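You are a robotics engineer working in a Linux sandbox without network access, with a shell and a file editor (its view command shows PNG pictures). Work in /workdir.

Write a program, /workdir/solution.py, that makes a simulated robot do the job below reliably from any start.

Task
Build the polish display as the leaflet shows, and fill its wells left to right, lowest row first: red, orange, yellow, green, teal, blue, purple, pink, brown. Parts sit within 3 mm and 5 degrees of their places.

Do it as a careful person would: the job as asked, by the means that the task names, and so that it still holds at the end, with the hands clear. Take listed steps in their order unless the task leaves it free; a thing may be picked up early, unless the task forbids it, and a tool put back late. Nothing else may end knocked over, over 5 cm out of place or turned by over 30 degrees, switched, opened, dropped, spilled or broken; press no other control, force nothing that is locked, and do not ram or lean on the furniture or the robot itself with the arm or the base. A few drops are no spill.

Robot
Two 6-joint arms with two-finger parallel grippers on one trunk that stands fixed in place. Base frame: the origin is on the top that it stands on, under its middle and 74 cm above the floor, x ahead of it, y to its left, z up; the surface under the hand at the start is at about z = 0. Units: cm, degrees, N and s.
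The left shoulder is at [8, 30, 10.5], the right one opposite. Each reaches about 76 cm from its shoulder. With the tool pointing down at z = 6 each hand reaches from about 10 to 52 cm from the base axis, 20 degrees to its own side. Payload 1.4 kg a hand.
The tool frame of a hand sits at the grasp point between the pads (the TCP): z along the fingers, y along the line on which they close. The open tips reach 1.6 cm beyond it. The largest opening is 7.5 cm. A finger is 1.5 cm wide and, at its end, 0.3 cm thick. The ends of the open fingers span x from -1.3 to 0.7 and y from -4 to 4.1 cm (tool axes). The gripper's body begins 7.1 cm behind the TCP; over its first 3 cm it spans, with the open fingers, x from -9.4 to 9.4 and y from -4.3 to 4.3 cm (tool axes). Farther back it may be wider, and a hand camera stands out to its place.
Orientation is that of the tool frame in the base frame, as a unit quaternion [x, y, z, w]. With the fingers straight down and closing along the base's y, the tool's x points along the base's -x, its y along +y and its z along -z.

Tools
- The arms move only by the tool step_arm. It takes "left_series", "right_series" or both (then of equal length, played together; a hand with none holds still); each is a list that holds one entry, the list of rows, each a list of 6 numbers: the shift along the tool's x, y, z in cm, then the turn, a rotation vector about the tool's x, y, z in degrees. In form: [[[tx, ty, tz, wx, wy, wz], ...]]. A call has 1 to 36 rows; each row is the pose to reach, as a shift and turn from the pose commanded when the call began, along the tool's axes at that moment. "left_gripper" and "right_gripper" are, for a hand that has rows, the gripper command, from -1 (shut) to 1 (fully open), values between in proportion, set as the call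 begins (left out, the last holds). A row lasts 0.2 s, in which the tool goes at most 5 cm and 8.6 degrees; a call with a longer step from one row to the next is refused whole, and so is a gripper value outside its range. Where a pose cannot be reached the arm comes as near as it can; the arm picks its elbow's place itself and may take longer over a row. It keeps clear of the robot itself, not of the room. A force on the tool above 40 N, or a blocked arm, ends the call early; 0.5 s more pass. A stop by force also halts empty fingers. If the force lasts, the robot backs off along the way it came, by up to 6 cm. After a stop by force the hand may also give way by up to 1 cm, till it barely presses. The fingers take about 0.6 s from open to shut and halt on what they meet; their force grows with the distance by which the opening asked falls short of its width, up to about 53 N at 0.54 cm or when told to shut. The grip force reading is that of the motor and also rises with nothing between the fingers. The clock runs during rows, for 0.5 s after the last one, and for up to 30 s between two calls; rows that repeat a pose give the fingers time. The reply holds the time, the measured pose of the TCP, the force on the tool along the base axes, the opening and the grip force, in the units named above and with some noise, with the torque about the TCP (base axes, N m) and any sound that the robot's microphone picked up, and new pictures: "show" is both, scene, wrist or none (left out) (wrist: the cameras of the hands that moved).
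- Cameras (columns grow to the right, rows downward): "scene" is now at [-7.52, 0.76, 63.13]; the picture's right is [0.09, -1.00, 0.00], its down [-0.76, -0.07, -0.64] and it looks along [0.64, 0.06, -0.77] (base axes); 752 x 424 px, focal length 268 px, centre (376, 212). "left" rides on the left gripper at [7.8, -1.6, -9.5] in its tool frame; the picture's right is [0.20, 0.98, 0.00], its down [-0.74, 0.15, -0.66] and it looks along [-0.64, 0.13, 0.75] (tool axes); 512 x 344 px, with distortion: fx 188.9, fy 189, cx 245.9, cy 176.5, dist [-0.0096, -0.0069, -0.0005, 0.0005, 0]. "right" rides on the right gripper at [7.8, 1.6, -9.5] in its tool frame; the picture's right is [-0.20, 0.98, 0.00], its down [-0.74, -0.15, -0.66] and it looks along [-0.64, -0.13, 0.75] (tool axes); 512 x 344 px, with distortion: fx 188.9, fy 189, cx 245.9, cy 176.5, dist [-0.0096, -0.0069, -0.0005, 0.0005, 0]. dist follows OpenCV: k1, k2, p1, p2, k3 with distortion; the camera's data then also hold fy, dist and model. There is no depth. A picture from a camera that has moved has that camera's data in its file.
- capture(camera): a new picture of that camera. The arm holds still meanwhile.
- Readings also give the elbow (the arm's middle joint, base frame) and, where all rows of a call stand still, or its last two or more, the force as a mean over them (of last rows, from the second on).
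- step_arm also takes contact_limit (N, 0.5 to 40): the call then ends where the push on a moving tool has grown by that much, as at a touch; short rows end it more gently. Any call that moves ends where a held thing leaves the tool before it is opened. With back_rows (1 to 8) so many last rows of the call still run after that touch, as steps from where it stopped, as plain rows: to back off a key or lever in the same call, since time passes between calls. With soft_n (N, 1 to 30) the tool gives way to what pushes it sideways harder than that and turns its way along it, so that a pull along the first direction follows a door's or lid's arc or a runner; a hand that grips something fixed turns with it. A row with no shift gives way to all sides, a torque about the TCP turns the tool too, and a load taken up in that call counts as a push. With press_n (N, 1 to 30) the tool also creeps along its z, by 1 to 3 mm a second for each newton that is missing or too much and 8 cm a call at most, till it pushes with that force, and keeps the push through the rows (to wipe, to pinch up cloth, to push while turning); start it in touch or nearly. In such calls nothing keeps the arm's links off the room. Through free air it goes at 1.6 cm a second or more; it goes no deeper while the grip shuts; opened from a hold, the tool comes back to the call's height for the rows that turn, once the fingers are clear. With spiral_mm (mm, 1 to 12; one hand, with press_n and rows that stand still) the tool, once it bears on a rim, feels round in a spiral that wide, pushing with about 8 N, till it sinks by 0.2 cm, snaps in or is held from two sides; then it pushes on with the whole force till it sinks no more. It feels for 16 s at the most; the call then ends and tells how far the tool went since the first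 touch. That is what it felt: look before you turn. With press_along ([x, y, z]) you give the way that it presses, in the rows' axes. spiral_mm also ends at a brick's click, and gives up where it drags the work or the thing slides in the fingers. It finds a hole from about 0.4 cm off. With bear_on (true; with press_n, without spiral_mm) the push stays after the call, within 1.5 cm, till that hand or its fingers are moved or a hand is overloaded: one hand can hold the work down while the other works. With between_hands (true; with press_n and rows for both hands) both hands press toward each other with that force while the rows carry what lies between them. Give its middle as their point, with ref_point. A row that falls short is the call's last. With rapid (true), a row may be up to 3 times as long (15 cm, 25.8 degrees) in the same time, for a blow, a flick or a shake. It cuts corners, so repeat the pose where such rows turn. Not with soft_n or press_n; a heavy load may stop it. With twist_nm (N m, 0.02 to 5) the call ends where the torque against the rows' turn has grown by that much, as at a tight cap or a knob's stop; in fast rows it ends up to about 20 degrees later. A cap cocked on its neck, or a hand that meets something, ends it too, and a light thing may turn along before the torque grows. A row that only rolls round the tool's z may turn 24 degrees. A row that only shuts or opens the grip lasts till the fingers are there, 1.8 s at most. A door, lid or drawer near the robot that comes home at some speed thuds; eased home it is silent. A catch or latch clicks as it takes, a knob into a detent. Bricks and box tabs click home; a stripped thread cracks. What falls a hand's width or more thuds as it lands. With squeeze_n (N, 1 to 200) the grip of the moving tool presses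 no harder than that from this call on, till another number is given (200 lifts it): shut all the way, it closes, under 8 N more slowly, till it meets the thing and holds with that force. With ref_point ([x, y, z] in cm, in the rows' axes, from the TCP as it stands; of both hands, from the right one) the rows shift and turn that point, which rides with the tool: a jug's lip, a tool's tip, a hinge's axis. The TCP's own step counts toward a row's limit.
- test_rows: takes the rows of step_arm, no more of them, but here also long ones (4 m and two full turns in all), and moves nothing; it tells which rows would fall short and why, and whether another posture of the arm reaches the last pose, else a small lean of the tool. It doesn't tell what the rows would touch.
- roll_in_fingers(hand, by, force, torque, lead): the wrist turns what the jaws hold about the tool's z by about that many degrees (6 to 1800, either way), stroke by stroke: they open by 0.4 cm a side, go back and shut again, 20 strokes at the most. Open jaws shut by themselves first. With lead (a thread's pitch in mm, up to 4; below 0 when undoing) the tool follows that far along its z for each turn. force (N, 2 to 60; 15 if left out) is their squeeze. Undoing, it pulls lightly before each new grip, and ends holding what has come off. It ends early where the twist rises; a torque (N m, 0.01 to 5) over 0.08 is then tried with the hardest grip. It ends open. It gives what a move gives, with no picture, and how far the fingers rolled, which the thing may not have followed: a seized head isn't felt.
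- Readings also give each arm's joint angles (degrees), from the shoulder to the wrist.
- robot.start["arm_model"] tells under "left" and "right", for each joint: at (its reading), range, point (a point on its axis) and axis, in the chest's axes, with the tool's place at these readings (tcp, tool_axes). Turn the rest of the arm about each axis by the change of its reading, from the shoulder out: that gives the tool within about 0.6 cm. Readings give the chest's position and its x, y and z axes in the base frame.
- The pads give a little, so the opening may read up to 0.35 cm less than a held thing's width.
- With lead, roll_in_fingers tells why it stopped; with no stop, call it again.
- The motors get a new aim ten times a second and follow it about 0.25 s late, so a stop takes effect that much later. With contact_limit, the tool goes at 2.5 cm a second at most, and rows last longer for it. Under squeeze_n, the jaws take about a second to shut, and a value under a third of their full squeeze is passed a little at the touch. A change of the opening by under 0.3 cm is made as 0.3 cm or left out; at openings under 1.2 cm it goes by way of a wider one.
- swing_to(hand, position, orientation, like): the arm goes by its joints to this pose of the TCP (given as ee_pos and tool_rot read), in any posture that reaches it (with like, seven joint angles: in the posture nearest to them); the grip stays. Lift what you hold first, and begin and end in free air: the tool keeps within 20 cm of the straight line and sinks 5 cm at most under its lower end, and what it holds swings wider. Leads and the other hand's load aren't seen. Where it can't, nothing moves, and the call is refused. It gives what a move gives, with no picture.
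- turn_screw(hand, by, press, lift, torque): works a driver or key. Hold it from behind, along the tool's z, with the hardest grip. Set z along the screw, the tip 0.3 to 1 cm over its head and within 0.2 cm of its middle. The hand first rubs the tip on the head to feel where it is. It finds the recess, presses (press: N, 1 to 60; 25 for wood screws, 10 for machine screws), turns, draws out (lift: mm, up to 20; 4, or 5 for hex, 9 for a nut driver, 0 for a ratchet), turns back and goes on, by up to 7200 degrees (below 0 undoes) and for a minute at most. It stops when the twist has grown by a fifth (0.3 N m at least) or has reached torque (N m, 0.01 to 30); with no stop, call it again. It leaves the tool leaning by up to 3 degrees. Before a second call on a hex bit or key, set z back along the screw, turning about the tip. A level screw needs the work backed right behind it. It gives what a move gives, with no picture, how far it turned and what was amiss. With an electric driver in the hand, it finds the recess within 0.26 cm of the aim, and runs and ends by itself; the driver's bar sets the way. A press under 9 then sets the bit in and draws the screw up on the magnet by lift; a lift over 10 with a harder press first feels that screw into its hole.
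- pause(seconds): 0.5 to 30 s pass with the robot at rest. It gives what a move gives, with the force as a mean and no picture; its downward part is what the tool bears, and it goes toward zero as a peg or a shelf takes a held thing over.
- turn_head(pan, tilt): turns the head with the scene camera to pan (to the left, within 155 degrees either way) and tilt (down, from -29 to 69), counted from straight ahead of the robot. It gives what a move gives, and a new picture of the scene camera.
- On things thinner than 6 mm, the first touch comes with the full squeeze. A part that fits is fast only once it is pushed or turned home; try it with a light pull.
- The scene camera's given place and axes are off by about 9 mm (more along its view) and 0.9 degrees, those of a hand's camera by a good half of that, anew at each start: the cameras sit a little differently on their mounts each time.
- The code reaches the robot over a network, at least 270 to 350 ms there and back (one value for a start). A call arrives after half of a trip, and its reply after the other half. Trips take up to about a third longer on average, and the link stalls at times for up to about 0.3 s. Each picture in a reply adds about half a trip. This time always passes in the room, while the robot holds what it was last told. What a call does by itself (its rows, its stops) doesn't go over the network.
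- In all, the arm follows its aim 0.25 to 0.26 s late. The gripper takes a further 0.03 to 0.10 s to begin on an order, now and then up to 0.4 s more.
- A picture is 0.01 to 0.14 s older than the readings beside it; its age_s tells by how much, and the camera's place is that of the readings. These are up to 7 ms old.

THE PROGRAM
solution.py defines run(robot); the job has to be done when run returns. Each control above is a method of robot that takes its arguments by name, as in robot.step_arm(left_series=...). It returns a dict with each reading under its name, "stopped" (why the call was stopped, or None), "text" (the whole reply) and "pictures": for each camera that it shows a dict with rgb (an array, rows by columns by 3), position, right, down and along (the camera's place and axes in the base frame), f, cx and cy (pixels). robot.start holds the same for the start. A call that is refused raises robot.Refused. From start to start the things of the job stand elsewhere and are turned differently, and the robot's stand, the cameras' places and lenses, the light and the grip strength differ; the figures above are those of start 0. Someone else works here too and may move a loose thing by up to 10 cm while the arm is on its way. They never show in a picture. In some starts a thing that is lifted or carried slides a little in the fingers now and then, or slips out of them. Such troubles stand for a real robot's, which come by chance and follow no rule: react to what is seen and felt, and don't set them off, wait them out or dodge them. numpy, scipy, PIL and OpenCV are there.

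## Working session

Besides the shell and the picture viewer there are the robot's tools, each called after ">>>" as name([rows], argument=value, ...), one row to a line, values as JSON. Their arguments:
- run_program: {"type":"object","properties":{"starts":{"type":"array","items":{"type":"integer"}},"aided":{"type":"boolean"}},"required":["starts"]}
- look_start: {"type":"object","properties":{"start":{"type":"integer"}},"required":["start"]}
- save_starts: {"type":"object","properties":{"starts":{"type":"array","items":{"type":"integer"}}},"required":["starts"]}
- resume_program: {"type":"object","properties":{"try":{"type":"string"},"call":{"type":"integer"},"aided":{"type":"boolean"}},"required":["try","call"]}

Start 0 reads:
clock: 0.0
left_ee_pos: [39.86, 29.8, 13.23]
left_tool_rot: [-0.002, 1.0, -0.002, 0.001]
left_wrist_force: [-0.2, 0.4, -0.2]
left_torque: [-0.01, 0.02, 0.0]
left_width: 7.5
left_finger_force: 0.0
left_joint angles: [0.2, 25.0, 0.0, 72.3, 82.6, 89.8, 0.4]
left_elbow: [19.2, 29.89, 34.39]
right_ee_pos: [39.86, -29.77, 13.08]
right_tool_rot: [0.004, 1.0, 0.002, 0.001]
right_wrist_force: [0.6, 0.1, 0.0]
right_torque: [-0.01, 0.0, -0.02]
right_width: 7.5
right_finger_force: 0.1
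right_joint angles: [0.2, 24.9, 0.0, 72.7, 82.2, 89.8, 0.6]
right_elbow: [19.09, -29.92, 34.39]
chest position: [0.0, -0.0, 10.52]
chest axes: [[1.0, 0.0, 0.0], [0.0, 1.0, 0.0], [0.0, 0.0, 1.0]]
head pan, tilt: [5.1, 50.1]
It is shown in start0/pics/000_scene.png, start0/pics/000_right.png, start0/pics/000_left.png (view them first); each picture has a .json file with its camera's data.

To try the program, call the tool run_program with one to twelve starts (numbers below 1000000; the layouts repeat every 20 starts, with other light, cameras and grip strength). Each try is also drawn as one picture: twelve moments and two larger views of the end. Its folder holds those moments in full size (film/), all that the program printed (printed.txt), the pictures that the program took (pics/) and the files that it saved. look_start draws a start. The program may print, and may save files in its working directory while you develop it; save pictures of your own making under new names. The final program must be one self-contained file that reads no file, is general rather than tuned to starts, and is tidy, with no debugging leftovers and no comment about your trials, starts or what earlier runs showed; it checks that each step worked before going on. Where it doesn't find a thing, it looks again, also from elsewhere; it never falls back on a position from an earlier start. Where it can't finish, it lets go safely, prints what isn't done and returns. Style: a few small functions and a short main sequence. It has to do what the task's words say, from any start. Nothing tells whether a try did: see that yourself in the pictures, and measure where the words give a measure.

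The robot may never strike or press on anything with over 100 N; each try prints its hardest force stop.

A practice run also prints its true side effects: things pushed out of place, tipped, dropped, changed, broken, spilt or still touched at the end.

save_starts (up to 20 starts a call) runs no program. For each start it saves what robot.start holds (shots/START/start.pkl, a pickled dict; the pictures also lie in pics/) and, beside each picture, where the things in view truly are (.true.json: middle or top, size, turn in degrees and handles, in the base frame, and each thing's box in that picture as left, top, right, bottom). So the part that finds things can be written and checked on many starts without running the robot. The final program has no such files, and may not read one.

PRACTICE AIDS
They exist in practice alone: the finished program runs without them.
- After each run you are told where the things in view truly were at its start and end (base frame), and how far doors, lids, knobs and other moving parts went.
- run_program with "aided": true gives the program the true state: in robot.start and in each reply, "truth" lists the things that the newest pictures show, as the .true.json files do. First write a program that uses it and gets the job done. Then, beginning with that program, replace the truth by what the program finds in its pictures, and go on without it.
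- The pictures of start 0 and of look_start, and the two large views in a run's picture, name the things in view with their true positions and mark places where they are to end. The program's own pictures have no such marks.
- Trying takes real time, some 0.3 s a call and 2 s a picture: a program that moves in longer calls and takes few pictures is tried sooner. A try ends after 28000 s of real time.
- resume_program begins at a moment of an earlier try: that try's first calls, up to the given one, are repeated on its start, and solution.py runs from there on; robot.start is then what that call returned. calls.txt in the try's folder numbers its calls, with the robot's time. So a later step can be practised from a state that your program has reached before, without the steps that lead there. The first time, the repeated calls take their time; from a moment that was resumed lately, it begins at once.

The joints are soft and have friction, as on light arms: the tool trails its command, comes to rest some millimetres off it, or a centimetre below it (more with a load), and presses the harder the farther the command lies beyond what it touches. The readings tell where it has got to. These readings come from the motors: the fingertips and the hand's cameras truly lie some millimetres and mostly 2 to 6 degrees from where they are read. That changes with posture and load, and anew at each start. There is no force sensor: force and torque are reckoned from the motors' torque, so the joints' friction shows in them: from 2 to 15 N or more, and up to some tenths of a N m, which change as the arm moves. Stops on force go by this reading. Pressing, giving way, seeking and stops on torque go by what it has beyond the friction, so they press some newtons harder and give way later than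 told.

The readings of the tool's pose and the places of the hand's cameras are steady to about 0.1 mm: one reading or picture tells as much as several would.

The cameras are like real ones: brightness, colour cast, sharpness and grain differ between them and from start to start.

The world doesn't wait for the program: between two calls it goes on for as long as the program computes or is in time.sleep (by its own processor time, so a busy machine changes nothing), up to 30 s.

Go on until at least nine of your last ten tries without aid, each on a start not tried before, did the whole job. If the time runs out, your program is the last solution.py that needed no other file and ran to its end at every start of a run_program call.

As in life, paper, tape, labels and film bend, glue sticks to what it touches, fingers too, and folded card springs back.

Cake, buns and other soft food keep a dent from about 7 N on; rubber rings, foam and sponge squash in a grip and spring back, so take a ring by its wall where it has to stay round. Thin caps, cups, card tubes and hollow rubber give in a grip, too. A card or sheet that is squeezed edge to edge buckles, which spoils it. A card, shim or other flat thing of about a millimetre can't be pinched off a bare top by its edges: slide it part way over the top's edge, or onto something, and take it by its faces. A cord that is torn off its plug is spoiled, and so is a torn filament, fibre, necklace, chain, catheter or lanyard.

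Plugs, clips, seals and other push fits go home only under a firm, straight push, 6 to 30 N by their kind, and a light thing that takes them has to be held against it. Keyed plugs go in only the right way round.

```bash
cd /workdir; ls -laR . | head -50; for f in start0/pics/*.json; do echo $f; cat $f; echo; done
```

```text
.:
total 16
drwxr-xr-x  4 agent agent 4096 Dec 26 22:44 .
drwxr-xr-x 22 root  root  4096 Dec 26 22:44 ..
drwxr-xr-x  2 agent agent 4096 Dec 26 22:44 pics
drwxr-xr-x  3 agent agent 4096 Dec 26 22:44 start0

./pics:
total 8
drwxr-xr-x 2 agent agent 4096 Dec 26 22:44 .
drwxr-xr-x 4 agent agent 4096 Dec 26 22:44 ..

./start0:
total 12
drwxr-xr-x 3 agent agent 4096 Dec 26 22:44 .
drwxr-xr-x 4 agent agent 4096 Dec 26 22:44 ..
drwxr-xr-x 2 agent agent 4096 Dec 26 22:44 pics

./start0/pics:
total 928
drwxr-xr-x 2 agent agent   4096 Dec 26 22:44 .
drwxr-xr-x 3 agent agent   4096 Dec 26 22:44 ..
-rw-r--r-- 1 agent agent    275 Jan  1  1970 000_left.json
-rw-r--r-- 1 agent agent 233944 Jan  1  1970 000_left.png
-rw-r--r-- 1 agent agent    277 Jan  1  1970 000_right.json
-rw-r--r-- 1 agent agent 290508 Jan  1  1970 000_right.png
-rw-r--r-- 1 agent agent    192 Jan  1  1970 000_scene.json
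-rw-r--r-- 1 agent agent 398110 Jan  1  1970 000_scene.png
start0/pics/000_left.json
{"position": [32.04, 28.25, 22.79], "right": [-0.205, 0.9787, -0.0015], "down": [0.7383, 0.1556, 0.6563], "along": [0.6425, 0.1335, -0.7546], "f": 188.9, "cx": 245.9, "cy": 176.5, "fy": 189.0, "dist": [-0.0096, -0.0069, -0.0005, 0.0005, 0], "model": "radial", "age_s": 0.099}
start0/pics/000_right.json
{"position": [32.07, -28.15, 22.49], "right": [0.2106, 0.9775, 0.0042], "down": [0.7364, -0.1615, 0.6569], "along": [0.6428, -0.1354, -0.7539], "f": 188.9, "cx": 245.9, "cy": 176.5, "fy": 189.0, "dist": [-0.0096, -0.0069, -0.0005, 0.0005, 0], "model": "radial", "age_s": 0.113}
start0/pics/000_scene.json
{"position": [-7.52, 0.76, 63.13], "right": [0.0893, -0.996, 0.0], "down": [-0.7637, -0.0685, -0.642], "along": [0.6394, 0.0573, -0.7667], "f": 268.3, "cx": 376.0, "cy": 212.0, "age_s": 0.108}
```

View /workdir/start0/pics/000_scene.png

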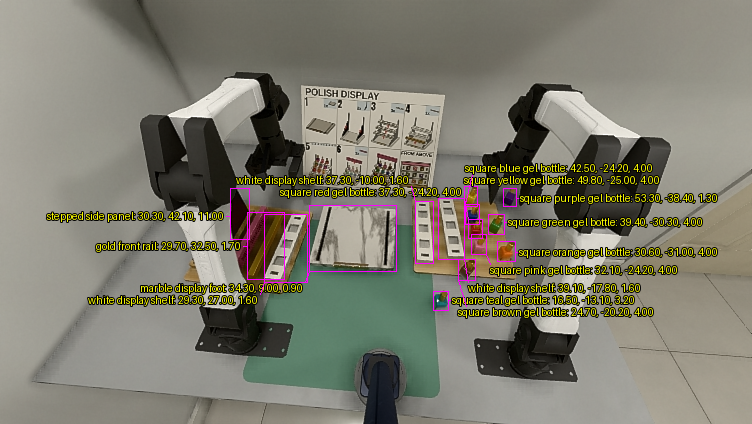

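View /workdir/start0/pics/000_right.png

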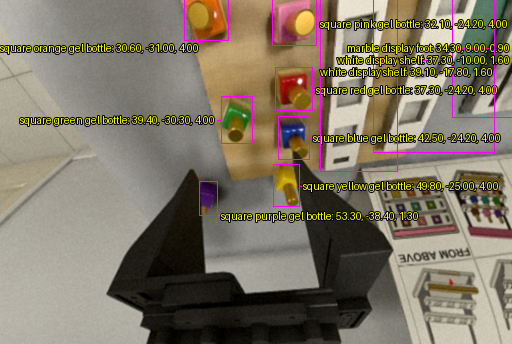

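View /workdir/start0/pics/000_left.png

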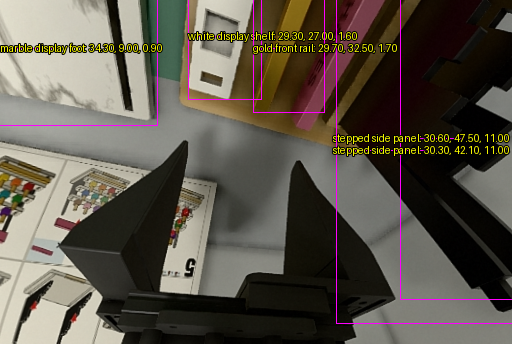

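>>> save_starts(starts=[0,1,2,3,4,5,6,7,8,9,10,11,12,13,14,15,16,17,18,19])

```text
shots/0: start.pkl, pics/000_scene.true.json, pics/000_right.true.json, pics/000_left.true.json
shots/1: start.pkl, pics/000_scene.true.json, pics/000_right.true.json, pics/000_left.true.json
shots/2: start.pkl, pics/000_scene.true.json, pics/000_right.true.json, pics/000_left.true.json
shots/3: start.pkl, pics/000_scene.true.json, pics/000_right.true.json, pics/000_left.true.json
shots/4: start.pkl, pics/000_scene.true.json, pics/000_right.true.json, pics/000_left.true.json
shots/5: start.pkl, pics/000_scene.true.json, pics/000_right.true.json, pics/000_left.true.json
shots/6: start.pkl, pics/000_scene.true.json, pics/000_right.true.json, pics/000_left.true.json
shots/7: start.pkl, pics/000_scene.true.json, pics/000_right.true.json, pics/000_left.true.json
shots/8: start.pkl, pics/000_scene.true.json, pics/000_right.true.json, pics/000_left.true.json
shots/9: start.pkl, pics/000_scene.true.json, pics/000_right.true.json, pics/000_left.true.json
shots/10: start.pkl, pics/000_scene.true.json, pics/000_right.true.json, pics/000_left.true.json
shots/11: start.pkl, pics/000_scene.true.json, pics/000_right.true.json, pics/000_left.true.json
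shots/12: start.pkl, pics/000_scene.true.json, pics/000_right.true.json, pics/000_left.true.json
shots/13: start.pkl, pics/000_scene.true.json, pics/000_right.true.json, pics/000_left.true.json
shots/14: start.pkl, pics/000_scene.true.json, pics/000_right.true.json, pics/000_left.true.json
shots/15: start.pkl, pics/000_scene.true.json, pics/000_right.true.json, pics/000_left.true.json
shots/16: start.pkl, pics/000_scene.true.json, pics/000_right.true.json, pics/000_left.true.json
shots/17: start.pkl, pics/000_scene.true.json, pics/000_right.true.json, pics/000_left.true.json
shots/18: start.pkl, pics/000_scene.true.json, pics/000_right.true.json, pics/000_left.true.json
shots/19: start.pkl, pics/000_scene.true.json, pics/000_right.true.json, pics/000_left.true.json
```

>>> look_start(start=1)

```text
clock: 0.0
left_ee_pos: [39.93, 29.77, 11.56]
left_tool_rot: [-0.001, 1.0, -0.003, 0.003]
left_wrist_force: [0.1, -0.7, -0.5]
left_torque: [-0.03, 0.02, -0.01]
left_width: 7.5
left_finger_force: 0.0
left_joint angles: [0.2, 24.6, 0.0, 76.6, 78.4, 89.7, 0.3]
left_elbow: [18.99, 29.9, 34.5]
right_ee_pos: [39.89, -29.78, 13.09]
right_tool_rot: [0.001, 1.0, 0.002, 0.003]
right_wrist_force: [-0.1, 0.1, -1.0]
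right_torque: [-0.03, -0.03, 0.02]
right_width: 7.5
right_finger_force: 0.0
right_joint angles: [0.2, 24.9, 0.0, 72.8, 82.1, 89.8, 0.4]
right_elbow: [19.12, -29.89, 34.51]
chest position: [-0.01, 0.01, 10.5]
chest axes: [[1.0, 0.0, 0.0], [0.0, 1.0, 0.0], [0.0, 0.0, 1.0]]
head pan, tilt: [17.4, 55.1]
pictures: runs/002_start1/pics/000_scene.png, runs/002_start1/pics/000_right.png, runs/002_start1/pics/000_left.png
```

```bash
cd /workdir; ls -R shots/0; cat shots/0/pics/000_scene.true.json; echo; python3 -c "
import pickle
d=pickle.load(open('shots/0/start.pkl','rb'))
for k,v in d.items():
    if k=='pictures':
        for c,p in v.items(): print(c,{a:(b if a!='rgb' else b.shape) for a,b in p.items()})
    else: print(k,v)
"; nproc; free -g; python3 -V; pip list 2>/dev/null
```

```text
shots/0:
pics
start.pkl

shots/0/pics:
000_left.json
000_left.png
000_left.true.json
000_right.json
000_right.png
000_right.true.json
000_scene.json
000_scene.png
000_scene.true.json
{"time_s": 0.0, "things": [{"name": "marble display foot", "centre": [34.3, 9.0, 0.9], "size": [22.0, 20.0, 1.8], "yaw": -90.0, "tilt": 0, "foot_top_z": [0.0, 1.8], "box": [309, 205, 396, 271]}, {"name": "stepped side panel", "centre": [30.6, 47.5, 11.0], "size": [0.8, 18.4, 20.1], "yaw": -94.0, "tilt": 0, "foot_top_z": [0.9, 21.0]}, {"name": "stepped side panel", "centre": [30.3, 42.1, 11.0], "size": [0.8, 18.4, 20.1], "yaw": -94.0, "tilt": 0, "foot_top_z": [0.9, 21.0], "box": [230, 188, 249, 239]}, {"name": "white display shelf", "centre": [29.3, 27.0, 1.6], "size": [20.6, 4.2, 1.6], "yaw": -4.0, "tilt": 0, "foot_top_z": [0.8, 2.4], "box": [264, 214, 307, 282]}, {"name": "square red gel bottle", "centre": [37.3, -24.2, 4.0], "size": [2.6, 2.6, 6.4], "yaw": -90.0, "tilt": 0, "foot_top_z": [0.8, 7.2], "box":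 [468, 219, 482, 238]}, {"name": "square orange gel bottle", "centre": [30.6, -31.0, 4.0], "size": [2.6, 2.6, 6.4], "yaw": -173.0, "tilt": 0, "foot_top_z": [0.8, 7.2], "box": [497, 241, 515, 261]}, {"name": "square yellow gel bottle", "centre": [49.8, -25.0, 4.0], "size": [2.6, 2.6, 6.4], "yaw": 151.0, "tilt": 0, "foot_top_z": [0.8, 7.2], "box": [464, 186, 477, 206]}, {"name": "white display shelf", "centre": [37.3, -10.0, 1.6], "size": [20.6, 4.2, 1.6], "yaw": 0.0, "tilt": 0, "foot_top_z": [0.8, 2.4], "box": [415, 201, 433, 263]}, {"name": "square green gel bottle", "centre": [39.4, -30.3, 4.0], "size": [2.6, 2.6, 6.4], "yaw": -123.0, "tilt": 0, "foot_top_z": [0.8, 7.2], "box": [488, 214, 504, 234]}, {"name": "square teal gel bottle", "centre": [16.5, -13.1, 3.2], "size": [2.6, 2.6, 6.4], "yaw": -173.0, "tilt": 0, "foot_top_z": [0.0, 6.4], "box": [433, 291, 448, 310]}, {"name": "square blue gel bottle", "centre": [42.5, -24.2, 4.0], "size": [2.6, 2.6, 6.4], "yaw": -90.0, "tilt": 0, "foot_top_z": [0.8, 7.2], "box": [465, 204, 479, 224]}, {"name": "white display shelf", "centre": [39.1, -17.8, 1.6], "size": [20.6, 4.2, 1.6], "yaw": 2.0, "tilt": 0, "foot_top_z": [0.8, 2.4], "box": [438, 198, 464, 259]}, {"name": "square purple gel bottle", "centre": [53.3, -38.4, 1.3], "size": [2.6, 2.6, 6.4], "yaw": -118.0, "tilt": 91, "foot_top_z": [-0.2, 2.7], "box": [503, 188, 516, 206]}, {"name": "square pink gel bottle", "centre": [32.1, -24.2, 4.0], "size": [2.6, 2.6, 6.4], "yaw": -90.0, "tilt": 0, "foot_top_z": [0.8, 7.2], "box": [471, 234, 486, 254]}, {"name": "square brown gel bottle", "centre": [24.7, -20.2, 4.0], "size": [2.6, 2.6, 6.4], "yaw": 47.0, "tilt": 0, "foot_top_z": [0.8, 7.2], "box": [458, 259, 475, 280]}, {"name": "gold front rail", "centre": [29.7, 32.5, 1.7], "size":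 [20.6, 1.6, 1.8], "yaw": -4.0, "tilt": 0, "foot_top_z": [0.8, 2.6], "box": [247, 212, 284, 279]}]}
stopped None
text clock: 0.0
left_ee_pos: [39.86, 29.8, 13.23]
left_tool_rot: [-0.002, 1.0, -0.002, 0.001]
left_wrist_force: [-0.2, 0.4, -0.2]
left_torque: [-0.01, 0.02, 0.0]
left_width: 7.5
left_finger_force: 0.0
left_joint angles: [0.2, 25.0, 0.0, 72.3, 82.6, 89.8, 0.4]
left_elbow: [19.2, 29.89, 34.39]
right_ee_pos: [39.86, -29.77, 13.08]
right_tool_rot: [0.004, 1.0, 0.002, 0.001]
right_wrist_force: [0.6, 0.1, 0.0]
right_torque: [-0.01, 0.0, -0.02]
right_width: 7.5
right_finger_force: 0.1
right_joint angles: [0.2, 24.9, 0.0, 72.7, 82.2, 89.8, 0.6]
right_elbow: [19.09, -29.92, 34.39]
chest position: [0.0, -0.0, 10.52]
chest axes: [[1.0, 0.0, 0.0], [0.0, 1.0, 0.0], [0.0, 0.0, 1.0]]
head pan, tilt: [5.1, 50.1]
clock 0.0
left_ee_pos [39.86, 29.8, 13.23]
left_tool_rot [-0.002, 1.0, -0.002, 0.001]
left_wrist_force [-0.2, 0.4, -0.2]
left_torque [-0.01, 0.02, 0.0]
left_width 7.5
left_finger_force 0.0
left_joint angles [0.2, 25.0, 0.0, 72.3, 82.6, 89.8, 0.4]
left_elbow [19.2, 29.89, 34.39]
right_ee_pos [39.86, -29.77, 13.08]
right_tool_rot [0.004, 1.0, 0.002, 0.001]
right_wrist_force [0.6, 0.1, 0.0]
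right_torque [-0.01, 0.0, -0.02]
right_width 7.5
right_finger_force 0.1
right_joint angles [0.2, 24.9, 0.0, 72.7, 82.2, 89.8, 0.6]
right_elbow [19.09, -29.92, 34.39]
chest position [0.0, -0.0, 10.52]
chest axes [[1.0, 0.0, 0.0], [0.0, 1.0, 0.0], [0.0, 0.0, 1.0]]
head pan, tilt [5.1, 50.1]
scene {'position': array([-7.52,  0.76, 63.13]), 'right': array([ 0.0893, -0.996 ,  0.    ]), 'down': array([-0.7637, -0.0685, -0.642 ]), 'along': array([ 0.6394,  0.0573, -0.7667]), 'f': 268.3, 'cx': 376.0, 'cy': 212.0, 'age_s': 0.108, 'rgb': (424, 752, 3)}
right {'position': array([ 32.07, -28.15,  22.49]), 'right': array([0.2106, 0.9775, 0.0042]), 'down': array([ 0.7364, -0.1615,  0.6569]), 'along': array([ 0.6428, -0.1354, -0.7539]), 'f': 188.9, 'cx': 245.9, 'cy': 176.5, 'fy': 189.0, 'dist': array([-0.0096, -0.0069, -0.0005,  0.0005,  0.    ]), 'model': 'radial', 'age_s': 0.113, 'rgb': (344, 512, 3)}
left {'position': array([32.04, 28.25, 22.79]), 'right': array([-0.205 ,  0.9787, -0.0015]), 'down': array([0.7383, 0.1556, 0.6563]), 'along': array([ 0.6425,  0.1335, -0.7546]), 'f': 188.9, 'cx': 245.9, 'cy': 176.5, 'fy': 189.0, 'dist': array([-0.0096, -0.0069, -0.0005,  0.0005,  0.    ]), 'model': 'radial', 'age_s': 0.099, 'rgb': (344, 512, 3)}
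arm_model {'left': {'at': [0.22, 25.01, 0.0, 72.3, 82.64, 89.85, 0.37], 'range': [[-148.0, 173.0], [-88.0, 118.0], [0.0, 0.0], [2.0, 175.0], [-88.0, 88.0], [2.0, 178.0], [-118.0, 118.0]], 'point': [[6.0, 30.0, -4.09], [8.0, 29.99, 0.0], [8.0, 29.99, 0.0], [19.16, 29.95, 23.93], [44.23, 29.85, 26.76], [48.18, 29.84, 19.37], [44.24, 29.85, 15.83]], 'axis': [[0.0, 0.0, -1.0], [0.0038, 1.0, 0.0], [0.0, 0.0, 0.0], [0.0038, 1.0, 0.0], [0.0038, 1.0, 0.0], [1.0, -0.0038, 0.0009], [-0.0009, 0.0026, 1.0]], 'slides': [False, False, False, False, False, False, False], 'tcp': [39.85, 29.8, 2.73], 'tool_axes': [[-1.0, -0.0027, -0.0009], [-0.0027, 1.0, -0.0026], [0.0009, -0.0026, -1.0]]}, 'right': {'at': [0.21, 24.93, 0.0, 72.73, 82.2, 89.84, 0.65], 'range': [[-148.0, 173.0], [-88.0, 118.0], [0.0, 0.0], [2.0, 175.0], [-88.0, 88.0], [2.0, 178.0], [-118.0, 118.0]], 'point': [[6.0, -30.0, -4.09], [8.0, -29.99, 0.0], [8.0, -29.99, 0.0], [19.13, -29.95, 23.94], [44.21, -29.85, 26.62], [48.18, -29.84, 19.23], [44.24, -29.85, 15.69]], 'axis': [[0.0, 0.0, 1.0], [-0.0037, 1.0, 0.0], [0.0, 0.0, 0.0], [-0.0037, 1.0, 0.0], [-0.0037, 1.0, 0.0], [-1.0, -0.0037, -0.0024], [0.0024, 0.0029, -1.0]], 'slides': [False, False, False, False, False, False, False], 'tcp': [39.87, -29.78, 2.58], 'tool_axes': [[-1.0, 0.0076, -0.0024], [0.0076, 1.0, 0.0029], [0.0024, 0.0029, -1.0]]}}
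2
               total        used        free      shared  buff/cache   available
Mem:               3           0           3           0           0           3
Swap:              0           0           0
Python 3.13.15
```

View /workdir/runs/002_start1/pics/000_scene.png

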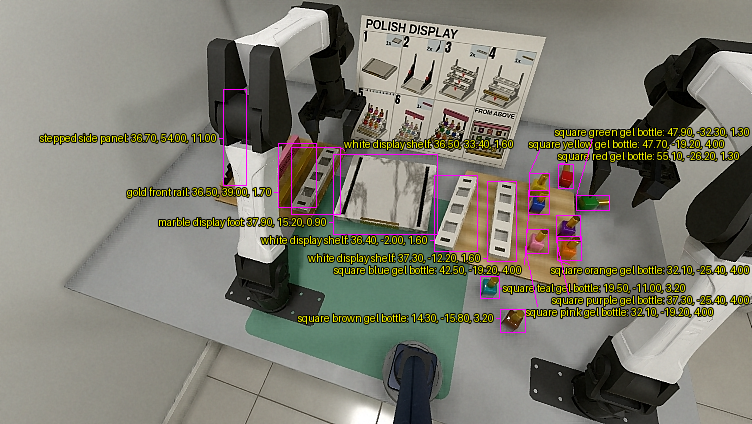

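```bash
cd /workdir; cat > tab.py <<'E'
import json,glob
for s in range(20):
    T={}
    for c in ['scene','left','right']:
        for t in json.load(open(f'shots/{s}/pics/000_{c}.true.json'))['things']:
            T[(t['name'],tuple(t['centre']))]=t
    print('--- start',s)
    for k in sorted(T):
        t=T[k]; print('  %-26s'%t['name'],t['centre'],t['size'],t['yaw'],t['tilt'],{a:b for a,b in t.items() if a not in('name','centre','size','yaw','tilt','box','foot_top_z')} or '')
E
python3 tab.py | head -190
```

```text
--- start 0
  gold front rail            [29.7, 32.5, 1.7] [20.6, 1.6, 1.8] -4.0 0 
  marble display foot        [34.3, 9.0, 0.9] [22.0, 20.0, 1.8] -90.0 0 
  square blue gel bottle     [42.5, -24.2, 4.0] [2.6, 2.6, 6.4] -90.0 0 
  square brown gel bottle    [24.7, -20.2, 4.0] [2.6, 2.6, 6.4] 47.0 0 
  square green gel bottle    [39.4, -30.3, 4.0] [2.6, 2.6, 6.4] -123.0 0 
  square orange gel bottle   [30.6, -31.0, 4.0] [2.6, 2.6, 6.4] -173.0 0 
  square pink gel bottle     [32.1, -24.2, 4.0] [2.6, 2.6, 6.4] -90.0 0 
  square purple gel bottle   [53.3, -38.4, 1.3] [2.6, 2.6, 6.4] -118.0 91 
  square red gel bottle      [37.3, -24.2, 4.0] [2.6, 2.6, 6.4] -90.0 0 
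  square teal gel bottle     [16.5, -13.1, 3.2] [2.6, 2.6, 6.4] -173.0 0 
  square yellow gel bottle   [49.8, -25.0, 4.0] [2.6, 2.6, 6.4] 151.0 0 
  stepped side panel         [30.3, 42.1, 11.0] [0.8, 18.4, 20.1] -94.0 0 
  stepped side panel         [30.6, 47.5, 11.0] [0.8, 18.4, 20.1] -94.0 0 
  white display shelf        [29.3, 27.0, 1.6] [20.6, 4.2, 1.6] -4.0 0 
  white display shelf        [37.3, -10.0, 1.6] [20.6, 4.2, 1.6] 0.0 0 
  white display shelf        [39.1, -17.8, 1.6] [20.6, 4.2, 1.6] 2.0 0 
--- start 1
  gold front rail            [36.5, 39.0, 1.7] [20.6, 1.6, 1.8] 0.0 0 
  marble display foot        [37.9, 15.2, 0.9] [22.0, 20.0, 1.8] -85.0 0 
  square blue gel bottle     [42.5, -19.2, 4.0] [2.6, 2.6, 6.4] -90.0 0 
  square brown gel bottle    [14.3, -15.8, 3.2] [2.6, 2.6, 6.4] -112.0 0 
  square green gel bottle    [47.9, -32.3, 1.3] [2.6, 2.6, 6.4] -159.0 91 
  square orange gel bottle   [32.1, -25.4, 4.0] [2.6, 2.6, 6.4] -90.0 0 
  square pink gel bottle     [32.1, -19.2, 4.0] [2.6, 2.6, 6.4] -90.0 0 
  square purple gel bottle   [37.3, -25.4, 4.0] [2.6, 2.6, 6.4] -90.0 0 
  square red gel bottle      [55.1, -26.2, 1.3] [2.6, 2.6, 6.4] 85.0 91 
  square teal gel bottle     [19.5, -11.0, 3.2] [2.6, 2.6, 6.4] 6.0 0 
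  square yellow gel bottle   [47.7, -19.2, 4.0] [2.6, 2.6, 6.4] -90.0 0 
  stepped side panel         [36.6, 48.6, 11.0] [0.8, 18.4, 20.1] -90.0 0 
  stepped side panel         [36.7, 54.0, 11.0] [0.8, 18.4, 20.1] -90.0 0 
  white display shelf        [36.4, -2.0, 1.6] [20.6, 4.2, 1.6] 173.0 14 
  white display shelf        [36.5, 33.4, 1.6] [20.6, 4.2, 1.6] 0.0 0 
  white display shelf        [37.3, -12.2, 1.6] [20.6, 4.2, 1.6] 0.0 0 
--- start 2
  gold front rail            [37.3, 29.0, 1.7] [20.6, 1.6, 1.8] 0.0 0 
  marble display foot        [38.4, 5.7, 0.9] [22.0, 20.0, 1.8] -88.0 0 
  square blue gel bottle     [42.5, -29.2, 4.0] [2.6, 2.6, 6.4] -90.0 0 
  square brown gel bottle    [25.8, -41.0, 3.2] [2.6, 2.6, 6.4] 58.0 0 
  square green gel bottle    [42.5, -35.4, 4.0] [2.6, 2.6, 6.4] -90.0 0 
  square orange gel bottle   [32.1, -35.4, 4.0] [2.6, 2.6, 6.4] -90.0 0 
  square pink gel bottle     [32.1, -29.2, 4.0] [2.6, 2.6, 6.4] -90.0 0 
  square purple gel bottle   [37.3, -35.4, 4.0] [2.6, 2.6, 6.4] -90.0 0 
  square red gel bottle      [54.9, -40.5, 1.3] [2.6, 2.6, 6.4] 143.0 90 
  square teal gel bottle     [18.1, -17.2, 3.2] [2.6, 2.6, 6.4] -27.0 0 
  square yellow gel bottle   [50.0, -27.7, 4.0] [2.6, 2.6, 6.4] -92.0 0 
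  stepped side panel         [37.3, 38.6, 11.0] [0.8, 18.4, 20.1] -90.0 0 
  stepped side panel         [37.3, 44.0, 11.0] [0.8, 18.4, 20.1] -90.0 0 
  white display shelf        [37.3, -22.2, 1.6] [20.6, 4.2, 1.6] 0.0 0 
  white display shelf        [37.3, -15.0, 1.6] [20.6, 4.2, 1.6] 0.0 0 
  white display shelf        [39.4, 21.3, 1.6] [20.6, 4.2, 1.6] 179.0 0 
--- start 3
  gold front rail            [34.7, 39.0, 1.7] [20.6, 1.6, 1.8] -1.0 0 
  marble display foot        [38.8, 16.1, 0.9] [22.0, 20.0, 1.8] -96.0 0 
  square blue gel bottle     [41.1, -14.9, 4.0] [2.6, 2.6, 6.4] -86.0 0 
  square brown gel bottle    [12.8, -9.8, 3.2] [2.6, 2.6, 6.4] -11.0 0 
  square green gel bottle    [45.0, -21.7, 4.0] [2.6, 2.6, 6.4] 162.0 0 
  square orange gel bottle   [31.1, -21.7, 4.0] [2.6, 2.6, 6.4] -86.0 0 
  square pink gel bottle     [30.7, -15.5, 4.0] [2.6, 2.6, 6.4] -86.0 0 
  square purple gel bottle   [34.3, -28.4, 1.3] [2.6, 2.6, 6.4] -14.0 91 
  square red gel bottle      [35.9, -15.2, 4.0] [2.6, 2.6, 6.4] -86.0 0 
  square teal gel bottle     [24.8, -24.8, 4.0] [2.6, 2.6, 6.4] -23.0 0 
  square yellow gel bottle   [51.7, -14.0, 3.2] [2.6, 2.6, 6.4] 88.0 0 
  stepped side panel         [34.8, 48.6, 11.0] [0.8, 18.4, 20.1] -91.0 0 
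  stepped side panel         [34.9, 54.0, 11.0] [0.8, 18.4, 20.1] -91.0 0 
  white display shelf        [34.6, 33.4, 1.6] [20.6, 4.2, 1.6] -1.0 0 
  white display shelf        [35.0, -1.0, 1.6] [20.6, 4.2, 1.6] 4.0 0 
  white display shelf        [35.5, -8.2, 1.6] [20.6, 4.2, 1.6] 4.0 0 
--- start 4
  gold front rail            [33.3, 28.4, 1.7] [20.6, 1.6, 1.8] -3.0 0 
  marble display foot        [37.6, 4.8, 0.9] [22.0, 20.0, 1.8] -92.0 0 
  pink header sign           [33.5, 33.0, 2.6] [20.6, 1.6, 3.6] -3.0 0 
  square blue gel bottle     [42.5, -29.2, 4.0] [2.6, 2.6, 6.4] -90.0 0 
  square green gel bottle    [42.5, -35.4, 4.0] [2.6, 2.6, 6.4] -90.0 0 
  square orange gel bottle   [32.1, -35.4, 4.0] [2.6, 2.6, 6.4] -90.0 0 
  square pink gel bottle     [32.1, -29.2, 4.0] [2.6, 2.6, 6.4] -90.0 0 
  square purple gel bottle   [55.6, -32.6, 1.3] [2.6, 2.6, 6.4] -170.0 90 
  square red gel bottle      [37.3, -29.2, 4.0] [2.6, 2.6, 6.4] -90.0 0 
  square teal gel bottle     [20.9, -20.8, 3.2] [2.6, 2.6, 6.4] -167.0 0 
  square yellow gel bottle   [47.7, -29.2, 4.0] [2.6, 2.6, 6.4] -90.0 0 
  stepped side panel         [33.8, 38.0, 11.0] [0.8, 18.4, 20.1] -93.0 0 
  stepped side panel         [34.1, 43.4, 11.0] [0.8, 18.4, 20.1] -93.0 0 
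  white display shelf        [33.0, 22.8, 1.6] [20.6, 4.2, 1.6] -3.0 0 
  white display shelf        [37.3, -22.2, 1.6] [20.6, 4.2, 1.6] 0.0 0 
  white display shelf        [37.3, -15.0, 1.6] [20.6, 4.2, 1.6] 0.0 0 
--- start 5
  gold front rail            [36.4, 30.6, 1.7] [20.6, 1.6, 1.8] 3.0 0 
  marble display foot        [35.3, 1.4, 0.9] [22.0, 20.0, 1.8] -88.0 0 
  square blue gel bottle     [44.7, -29.9, 4.0] [2.6, 2.6, 6.4] -103.0 0 
  square brown gel bottle    [17.9, -33.1, 3.2] [2.6, 2.6, 6.4] -118.0 0 
  square green gel bottle    [47.7, -42.7, 1.3] [2.6, 2.6, 6.4] 178.0 91 
  square orange gel bottle   [32.0, -35.8, 4.0] [2.6, 2.6, 6.4] -87.0 0 
  square pink gel bottle     [31.7, -29.6, 4.0] [2.6, 2.6, 6.4] -87.0 0 
  square purple gel bottle   [37.2, -35.6, 4.0] [2.6, 2.6, 6.4] -87.0 0 
  square red gel bottle      [36.9, -29.4, 4.0] [2.6, 2.6, 6.4] -87.0 0 
  square teal gel bottle     [15.9, -20.3, 3.2] [2.6, 2.6, 6.4] 164.0 0 
  square yellow gel bottle   [54.8, -29.5, 1.3] [2.6, 2.6, 6.4] -97.0 91 
  stepped side panel         [35.7, 45.6, 11.0] [0.8, 18.4, 20.1] -87.0 0 
  stepped side panel         [35.9, 40.2, 11.0] [0.8, 18.4, 20.1] -87.0 0 
  white display shelf        [28.9, 25.6, 1.6] [20.6, 4.2, 1.6] -178.0 0 
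  white display shelf        [36.3, -15.2, 1.6] [20.6, 4.2, 1.6] 3.0 0 
  white display shelf        [36.6, -22.4, 1.6] [20.6, 4.2, 1.6] 3.0 0 
--- start 6
  gold front rail            [38.9, 34.5, 1.7] [20.6, 1.6, 1.8] 0.0 0 
  marble display foot        [31.2, 10.0, 0.9] [22.0, 20.0, 1.8] -89.0 0 
  pink header sign           [28.4, 38.3, 2.6] [20.6, 1.6, 3.6] 6.0 0 
  square blue gel bottle     [38.8, -30.1, 4.0] [2.6, 2.6, 6.4] 58.0 0 
  square green gel bottle    [46.7, -33.5, 3.2] [2.6, 2.6, 6.4] 37.0 0 
  square orange gel bottle   [25.4, -30.5, 4.0] [2.6, 2.6, 6.4] -89.0 0 
  square pink gel bottle     [25.3, -24.3, 4.0] [2.6, 2.6, 6.4] -89.0 0 
  square purple gel bottle   [30.6, -30.4, 4.0] [2.6, 2.6, 6.4] -89.0 0 
  square red gel bottle      [30.5, -24.2, 4.0] [2.6, 2.6, 6.4] -89.0 0 
  square teal gel bottle     [17.9, -16.8, 4.0] [2.6, 2.6, 6.4] 8.0 0 
  square yellow gel bottle   [48.4, -17.7, 1.3] [2.6, 2.6, 6.4] 39.0 91 
  stepped side panel         [27.3, 48.6, 11.0] [0.8, 18.4, 20.1] -84.0 0 
  stepped side panel         [27.9, 43.2, 11.0] [0.8, 18.4, 20.1] -84.0 0 
  white display shelf        [29.0, -9.2, 1.6] [20.6, 4.2, 1.6] -169.0 0 
  white display shelf        [29.4, 28.1, 1.6] [20.6, 4.2, 1.6] 6.0 0 
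  white display shelf        [30.4, -17.2, 1.6] [20.6, 4.2, 1.6] 1.0 0 
--- start 7
  gold front rail            [36.0, 37.6, 1.7] [20.6, 1.6, 1.8] 175.0 0 
  marble display foot        [35.5, 14.3, 0.9] [22.0, 20.0, 1.8] -90.0 0 
  square blue gel bottle     [42.5, -19.2, 4.0] [2.6, 2.6, 6.4] -90.0 0 
  square brown gel bottle    [9.2, -16.8, 3.2] [2.6, 2.6, 6.4] 40.0 0 
  square green gel bottle    [43.8, -26.9, 4.0] [2.6, 2.6, 6.4] 70.0 0 
  square orange gel bottle   [32.1, -25.4, 4.0] [2.6, 2.6, 6.4] -90.0 0 
  square pink gel bottle     [32.1, -19.2, 4.0] [2.6, 2.6, 6.4] -90.0 0 
  square purple gel bottle   [37.3, -25.4, 4.0] [2.6, 2.6, 6.4] -90.0 0 
  square red gel bottle      [37.3, -19.2, 4.0] [2.6, 2.6, 6.4] -90.0 0 
  square teal gel bottle     [16.8, -14.2, 3.2] [2.6, 2.6, 6.4] -61.0 0 
  square yellow gel bottle   [55.2, -28.9, 1.2] [2.6, 2.6, 6.4] -89.0 92 
  stepped side panel         [33.9, 47.9, 11.0] [0.8, 18.4, 20.1] -91.0 0 
  stepped side panel         [34.0, 53.3, 11.0] [0.8, 18.4, 20.1] -91.0 0 
  white display shelf        [33.5, 32.7, 1.6] [20.6, 4.2, 1.6] -1.0 0 
  white display shelf        [36.3, -3.9, 1.6] [20.6, 4.2, 1.6] -167.0 0 
  white display shelf        [37.3, -12.2, 1.6] [20.6, 4.2, 1.6] 0.0 0 
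--- start 8
  gold front rail            [30.9, 34.5, 1.7] [20.6, 1.6, 1.8] 4.0 0 
  marble display foot        [32.5, 12.2, 0.9] [22.0, 20.0, 1.8] -90.0 0 
  square blue gel bottle     [37.5, -24.2, 4.0] [2.6, 2.6, 6.4] -90.0 0 
  square brown gel bottle    [12.7, -15.0, 3.2] [2.6, 2.6, 6.4] 57.0 0 
  square green gel bottle    [37.5, -30.4, 4.0] [2.6, 2.6, 6.4] -90.0 0 
  square orange gel bottle   [36.1, -36.5, 1.3] [2.6, 2.6, 6.4] 131.0 90 
  square pink gel bottle     [29.9, -24.2, 4.0] [2.6, 2.6, 6.4] -179.0 0 
  square purple gel bottle   [50.8, -30.9, 1.3] [2.6, 2.6, 6.4] 175.0 90 
  square red gel bottle      [50.5, -17.1, 1.3] [2.6, 2.6, 6.4] -166.0 90 
  square teal gel bottle     [24.9, -40.1, 3.2] [2.6, 2.6, 6.4] -55.0 0 
  square yellow gel bottle   [42.7, -24.2, 4.0] [2.6, 2.6, 6.4] -90.0 0 
  stepped side panel         [29.9, 49.5, 11.0] [0.8, 18.4, 20.1] -86.0 0 
  stepped side panel         [30.3, 44.1, 11.0] [0.8, 18.4, 20.1] -86.0 0 
  white display shelf        [31.3, 28.9, 1.6] [20.6, 4.2, 1.6] 4.0 0 
  white display shelf        [32.3, -17.2, 1.6] [20.6, 4.2, 1.6] 0.0 0 
  white display shelf        [34.6, -8.3, 1.6] [20.6, 4.2, 1.6] -6.0 0 
--- start 9
  gold front rail            [34.8, 38.1, 1.7] [20.6, 1.6, 1.8] 4.0 0 
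  marble display foot        [37.5, 15.7, 0.9] [22.0, 20.0, 1.8] -90.0 0 
  square blue gel bottle     [42.5, -19.2, 4.0] [2.6, 2.6, 6.4] -90.0 0 
  square brown gel bottle    [15.3, -11.3, 3.2] [2.6, 2.6, 6.4] -85.0 0 
  square green gel bottle    [42.5, -25.4, 4.0] [2.6, 2.6, 6.4] -90.0 0 
  square orange gel bottle   [32.1, -25.4, 4.0] [2.6, 2.6, 6.4] -90.0 0 
  square pink gel bottle     [32.1, -19.2, 4.0] [2.6, 2.6, 6.4] -90.0 0 
  square purple gel bottle   [37.3, -25.4, 4.0] [2.6, 2.6, 6.4] -90.0 0 
  square red gel bottle      [54.8, -11.4, 1.3] [2.6, 2.6, 6.4] -75.0 91 
  square teal gel bottle     [12.9, -18.0, 3.2] [2.6, 2.6, 6.4] 156.0 0 
  square yellow gel bottle   [48.9, -27.6, 4.0] [2.6, 2.6, 6.4] 72.0 0 
  stepped side panel         [33.7, 53.1, 11.0] [0.8, 18.4, 20.1] -86.0 0 
  stepped side panel         [34.1, 47.7, 11.0] [0.8, 18.4, 20.1] -86.0 0 
  white display shelf        [35.2, 32.6, 1.6] [20.6, 4.2, 1.6] 4.0 0 
  white display shelf        [37.3, -12.2, 1.6] [20.6, 4.2, 1.6] 0.0 0 
  white display shelf        [37.3, -5.0, 1.6] [20.6, 4.2, 1.6] 0.0 0 
--- start 10
  gold front rail            [29.6, 47.8, 1.7] [20.6, 1.6, 1.8] -5.0 0 
  marble display foot        [37.9, 22.7, 0.9] [22.0, 20.0, 1.8] -80.0 0 
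  square blue gel bottle     [39.0, -17.6, 4.0] [2.6, 2.6, 6.4] -106.0 0 
  square brown gel bottle    [7.1, -7.2, 3.2] [2.6, 2.6, 6.4] 58.0 0 
  square green gel bottle    [55.4, -11.2, 1.2] [2.6, 2.6, 6.4] -45.0 92 
  square orange gel bottle   [32.1, -15.4, 4.0] [2.6, 2.6, 6.4] -90.0 0 
  square pink gel bottle     [32.1, -9.2, 4.0] [2.6, 2.6, 6.4] -90.0 0 
  square purple gel bottle   [44.3, -18.1, 4.0] [2.6, 2.6, 6.4] 140.0 0 
  square red gel bottle      [41.5, -9.9, 4.0] [2.6, 2.6, 6.4] -134.0 0 
  square teal gel bottle     [16.6, 0.2, 3.2] [2.6, 2.6, 6.4] -148.0 0 
  square yellow gel bottle   [49.9, -22.8, 1.3] [2.6, 2.6, 6.4] 12.0 91 
  stepped side panel         [36.7, 57.9, 11.0] [0.8, 18.4, 20.1] -91.0 0 
  stepped side panel         [36.7, 63.3, 11.0] [0.8, 18.4, 20.1] -91.0 0 
  white display shelf        [36.5, 42.7, 1.6] [20.6, 4.2, 1.6] -1.0 0 
  white display shelf        [37.3, -2.2, 1.6] [20.6, 4.2, 1.6] 0.0 0 
  white display shelf        [37.3, 5.0, 1.6] [20.6, 4.2, 1.6] 0.0 0 
--- start 11
  gold front rail            [37.3, 39.0, 1.7] [20.6, 1.6, 1.8] 0.0 0 
  marble display foot        [36.6, 14.2, 0.9] [22.0, 20.0, 1.8] -88.0 0 
```

```bash
cd /workdir; python3 -c "
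import cv2,numpy,scipy;print(cv2.__version__,numpy.__version__,scipy.__version__)
im=cv2.imread('shots/1/pics/000_scene.png')
cv2.imwrite('pics/a.png',cv2.resize(im[0:260,200:640],None,fx=3.5,fy=3.5,interpolation=cv2.INTER_CUBIC))
"; python3 -c "import matplotlib" ; python3 -c "import torch"; python3 -c "import numba"; which gcc g++ cc
```

```text
4.12.0 2.3.5 1.16.1Traceback (most recent call last):
  File "<string>", line 1, in <module>
    import matplotlib
ModuleNotFoundError: No module named 'matplotlib'
Traceback (most recent call last):
  File "<string>", line 1, in <module>
    import torch
ModuleNotFoundError: No module named 'torch'
Traceback (most recent call last):
  File "<string>", line 1, in <module>
    import numba
ModuleNotFoundError: No module named 'numba'
which: no gcc in (/usr/local/sbin:/usr/local/bin:/usr/sbin:/usr/bin:/sbin:/bin)
which: no g++ in (/usr/local/sbin:/usr/local/bin:/usr/sbin:/usr/bin:/sbin:/bin)
which: no cc in (/usr/local/sbin:/usr/local/bin:/usr/sbin:/usr/bin:/sbin:/bin)
```

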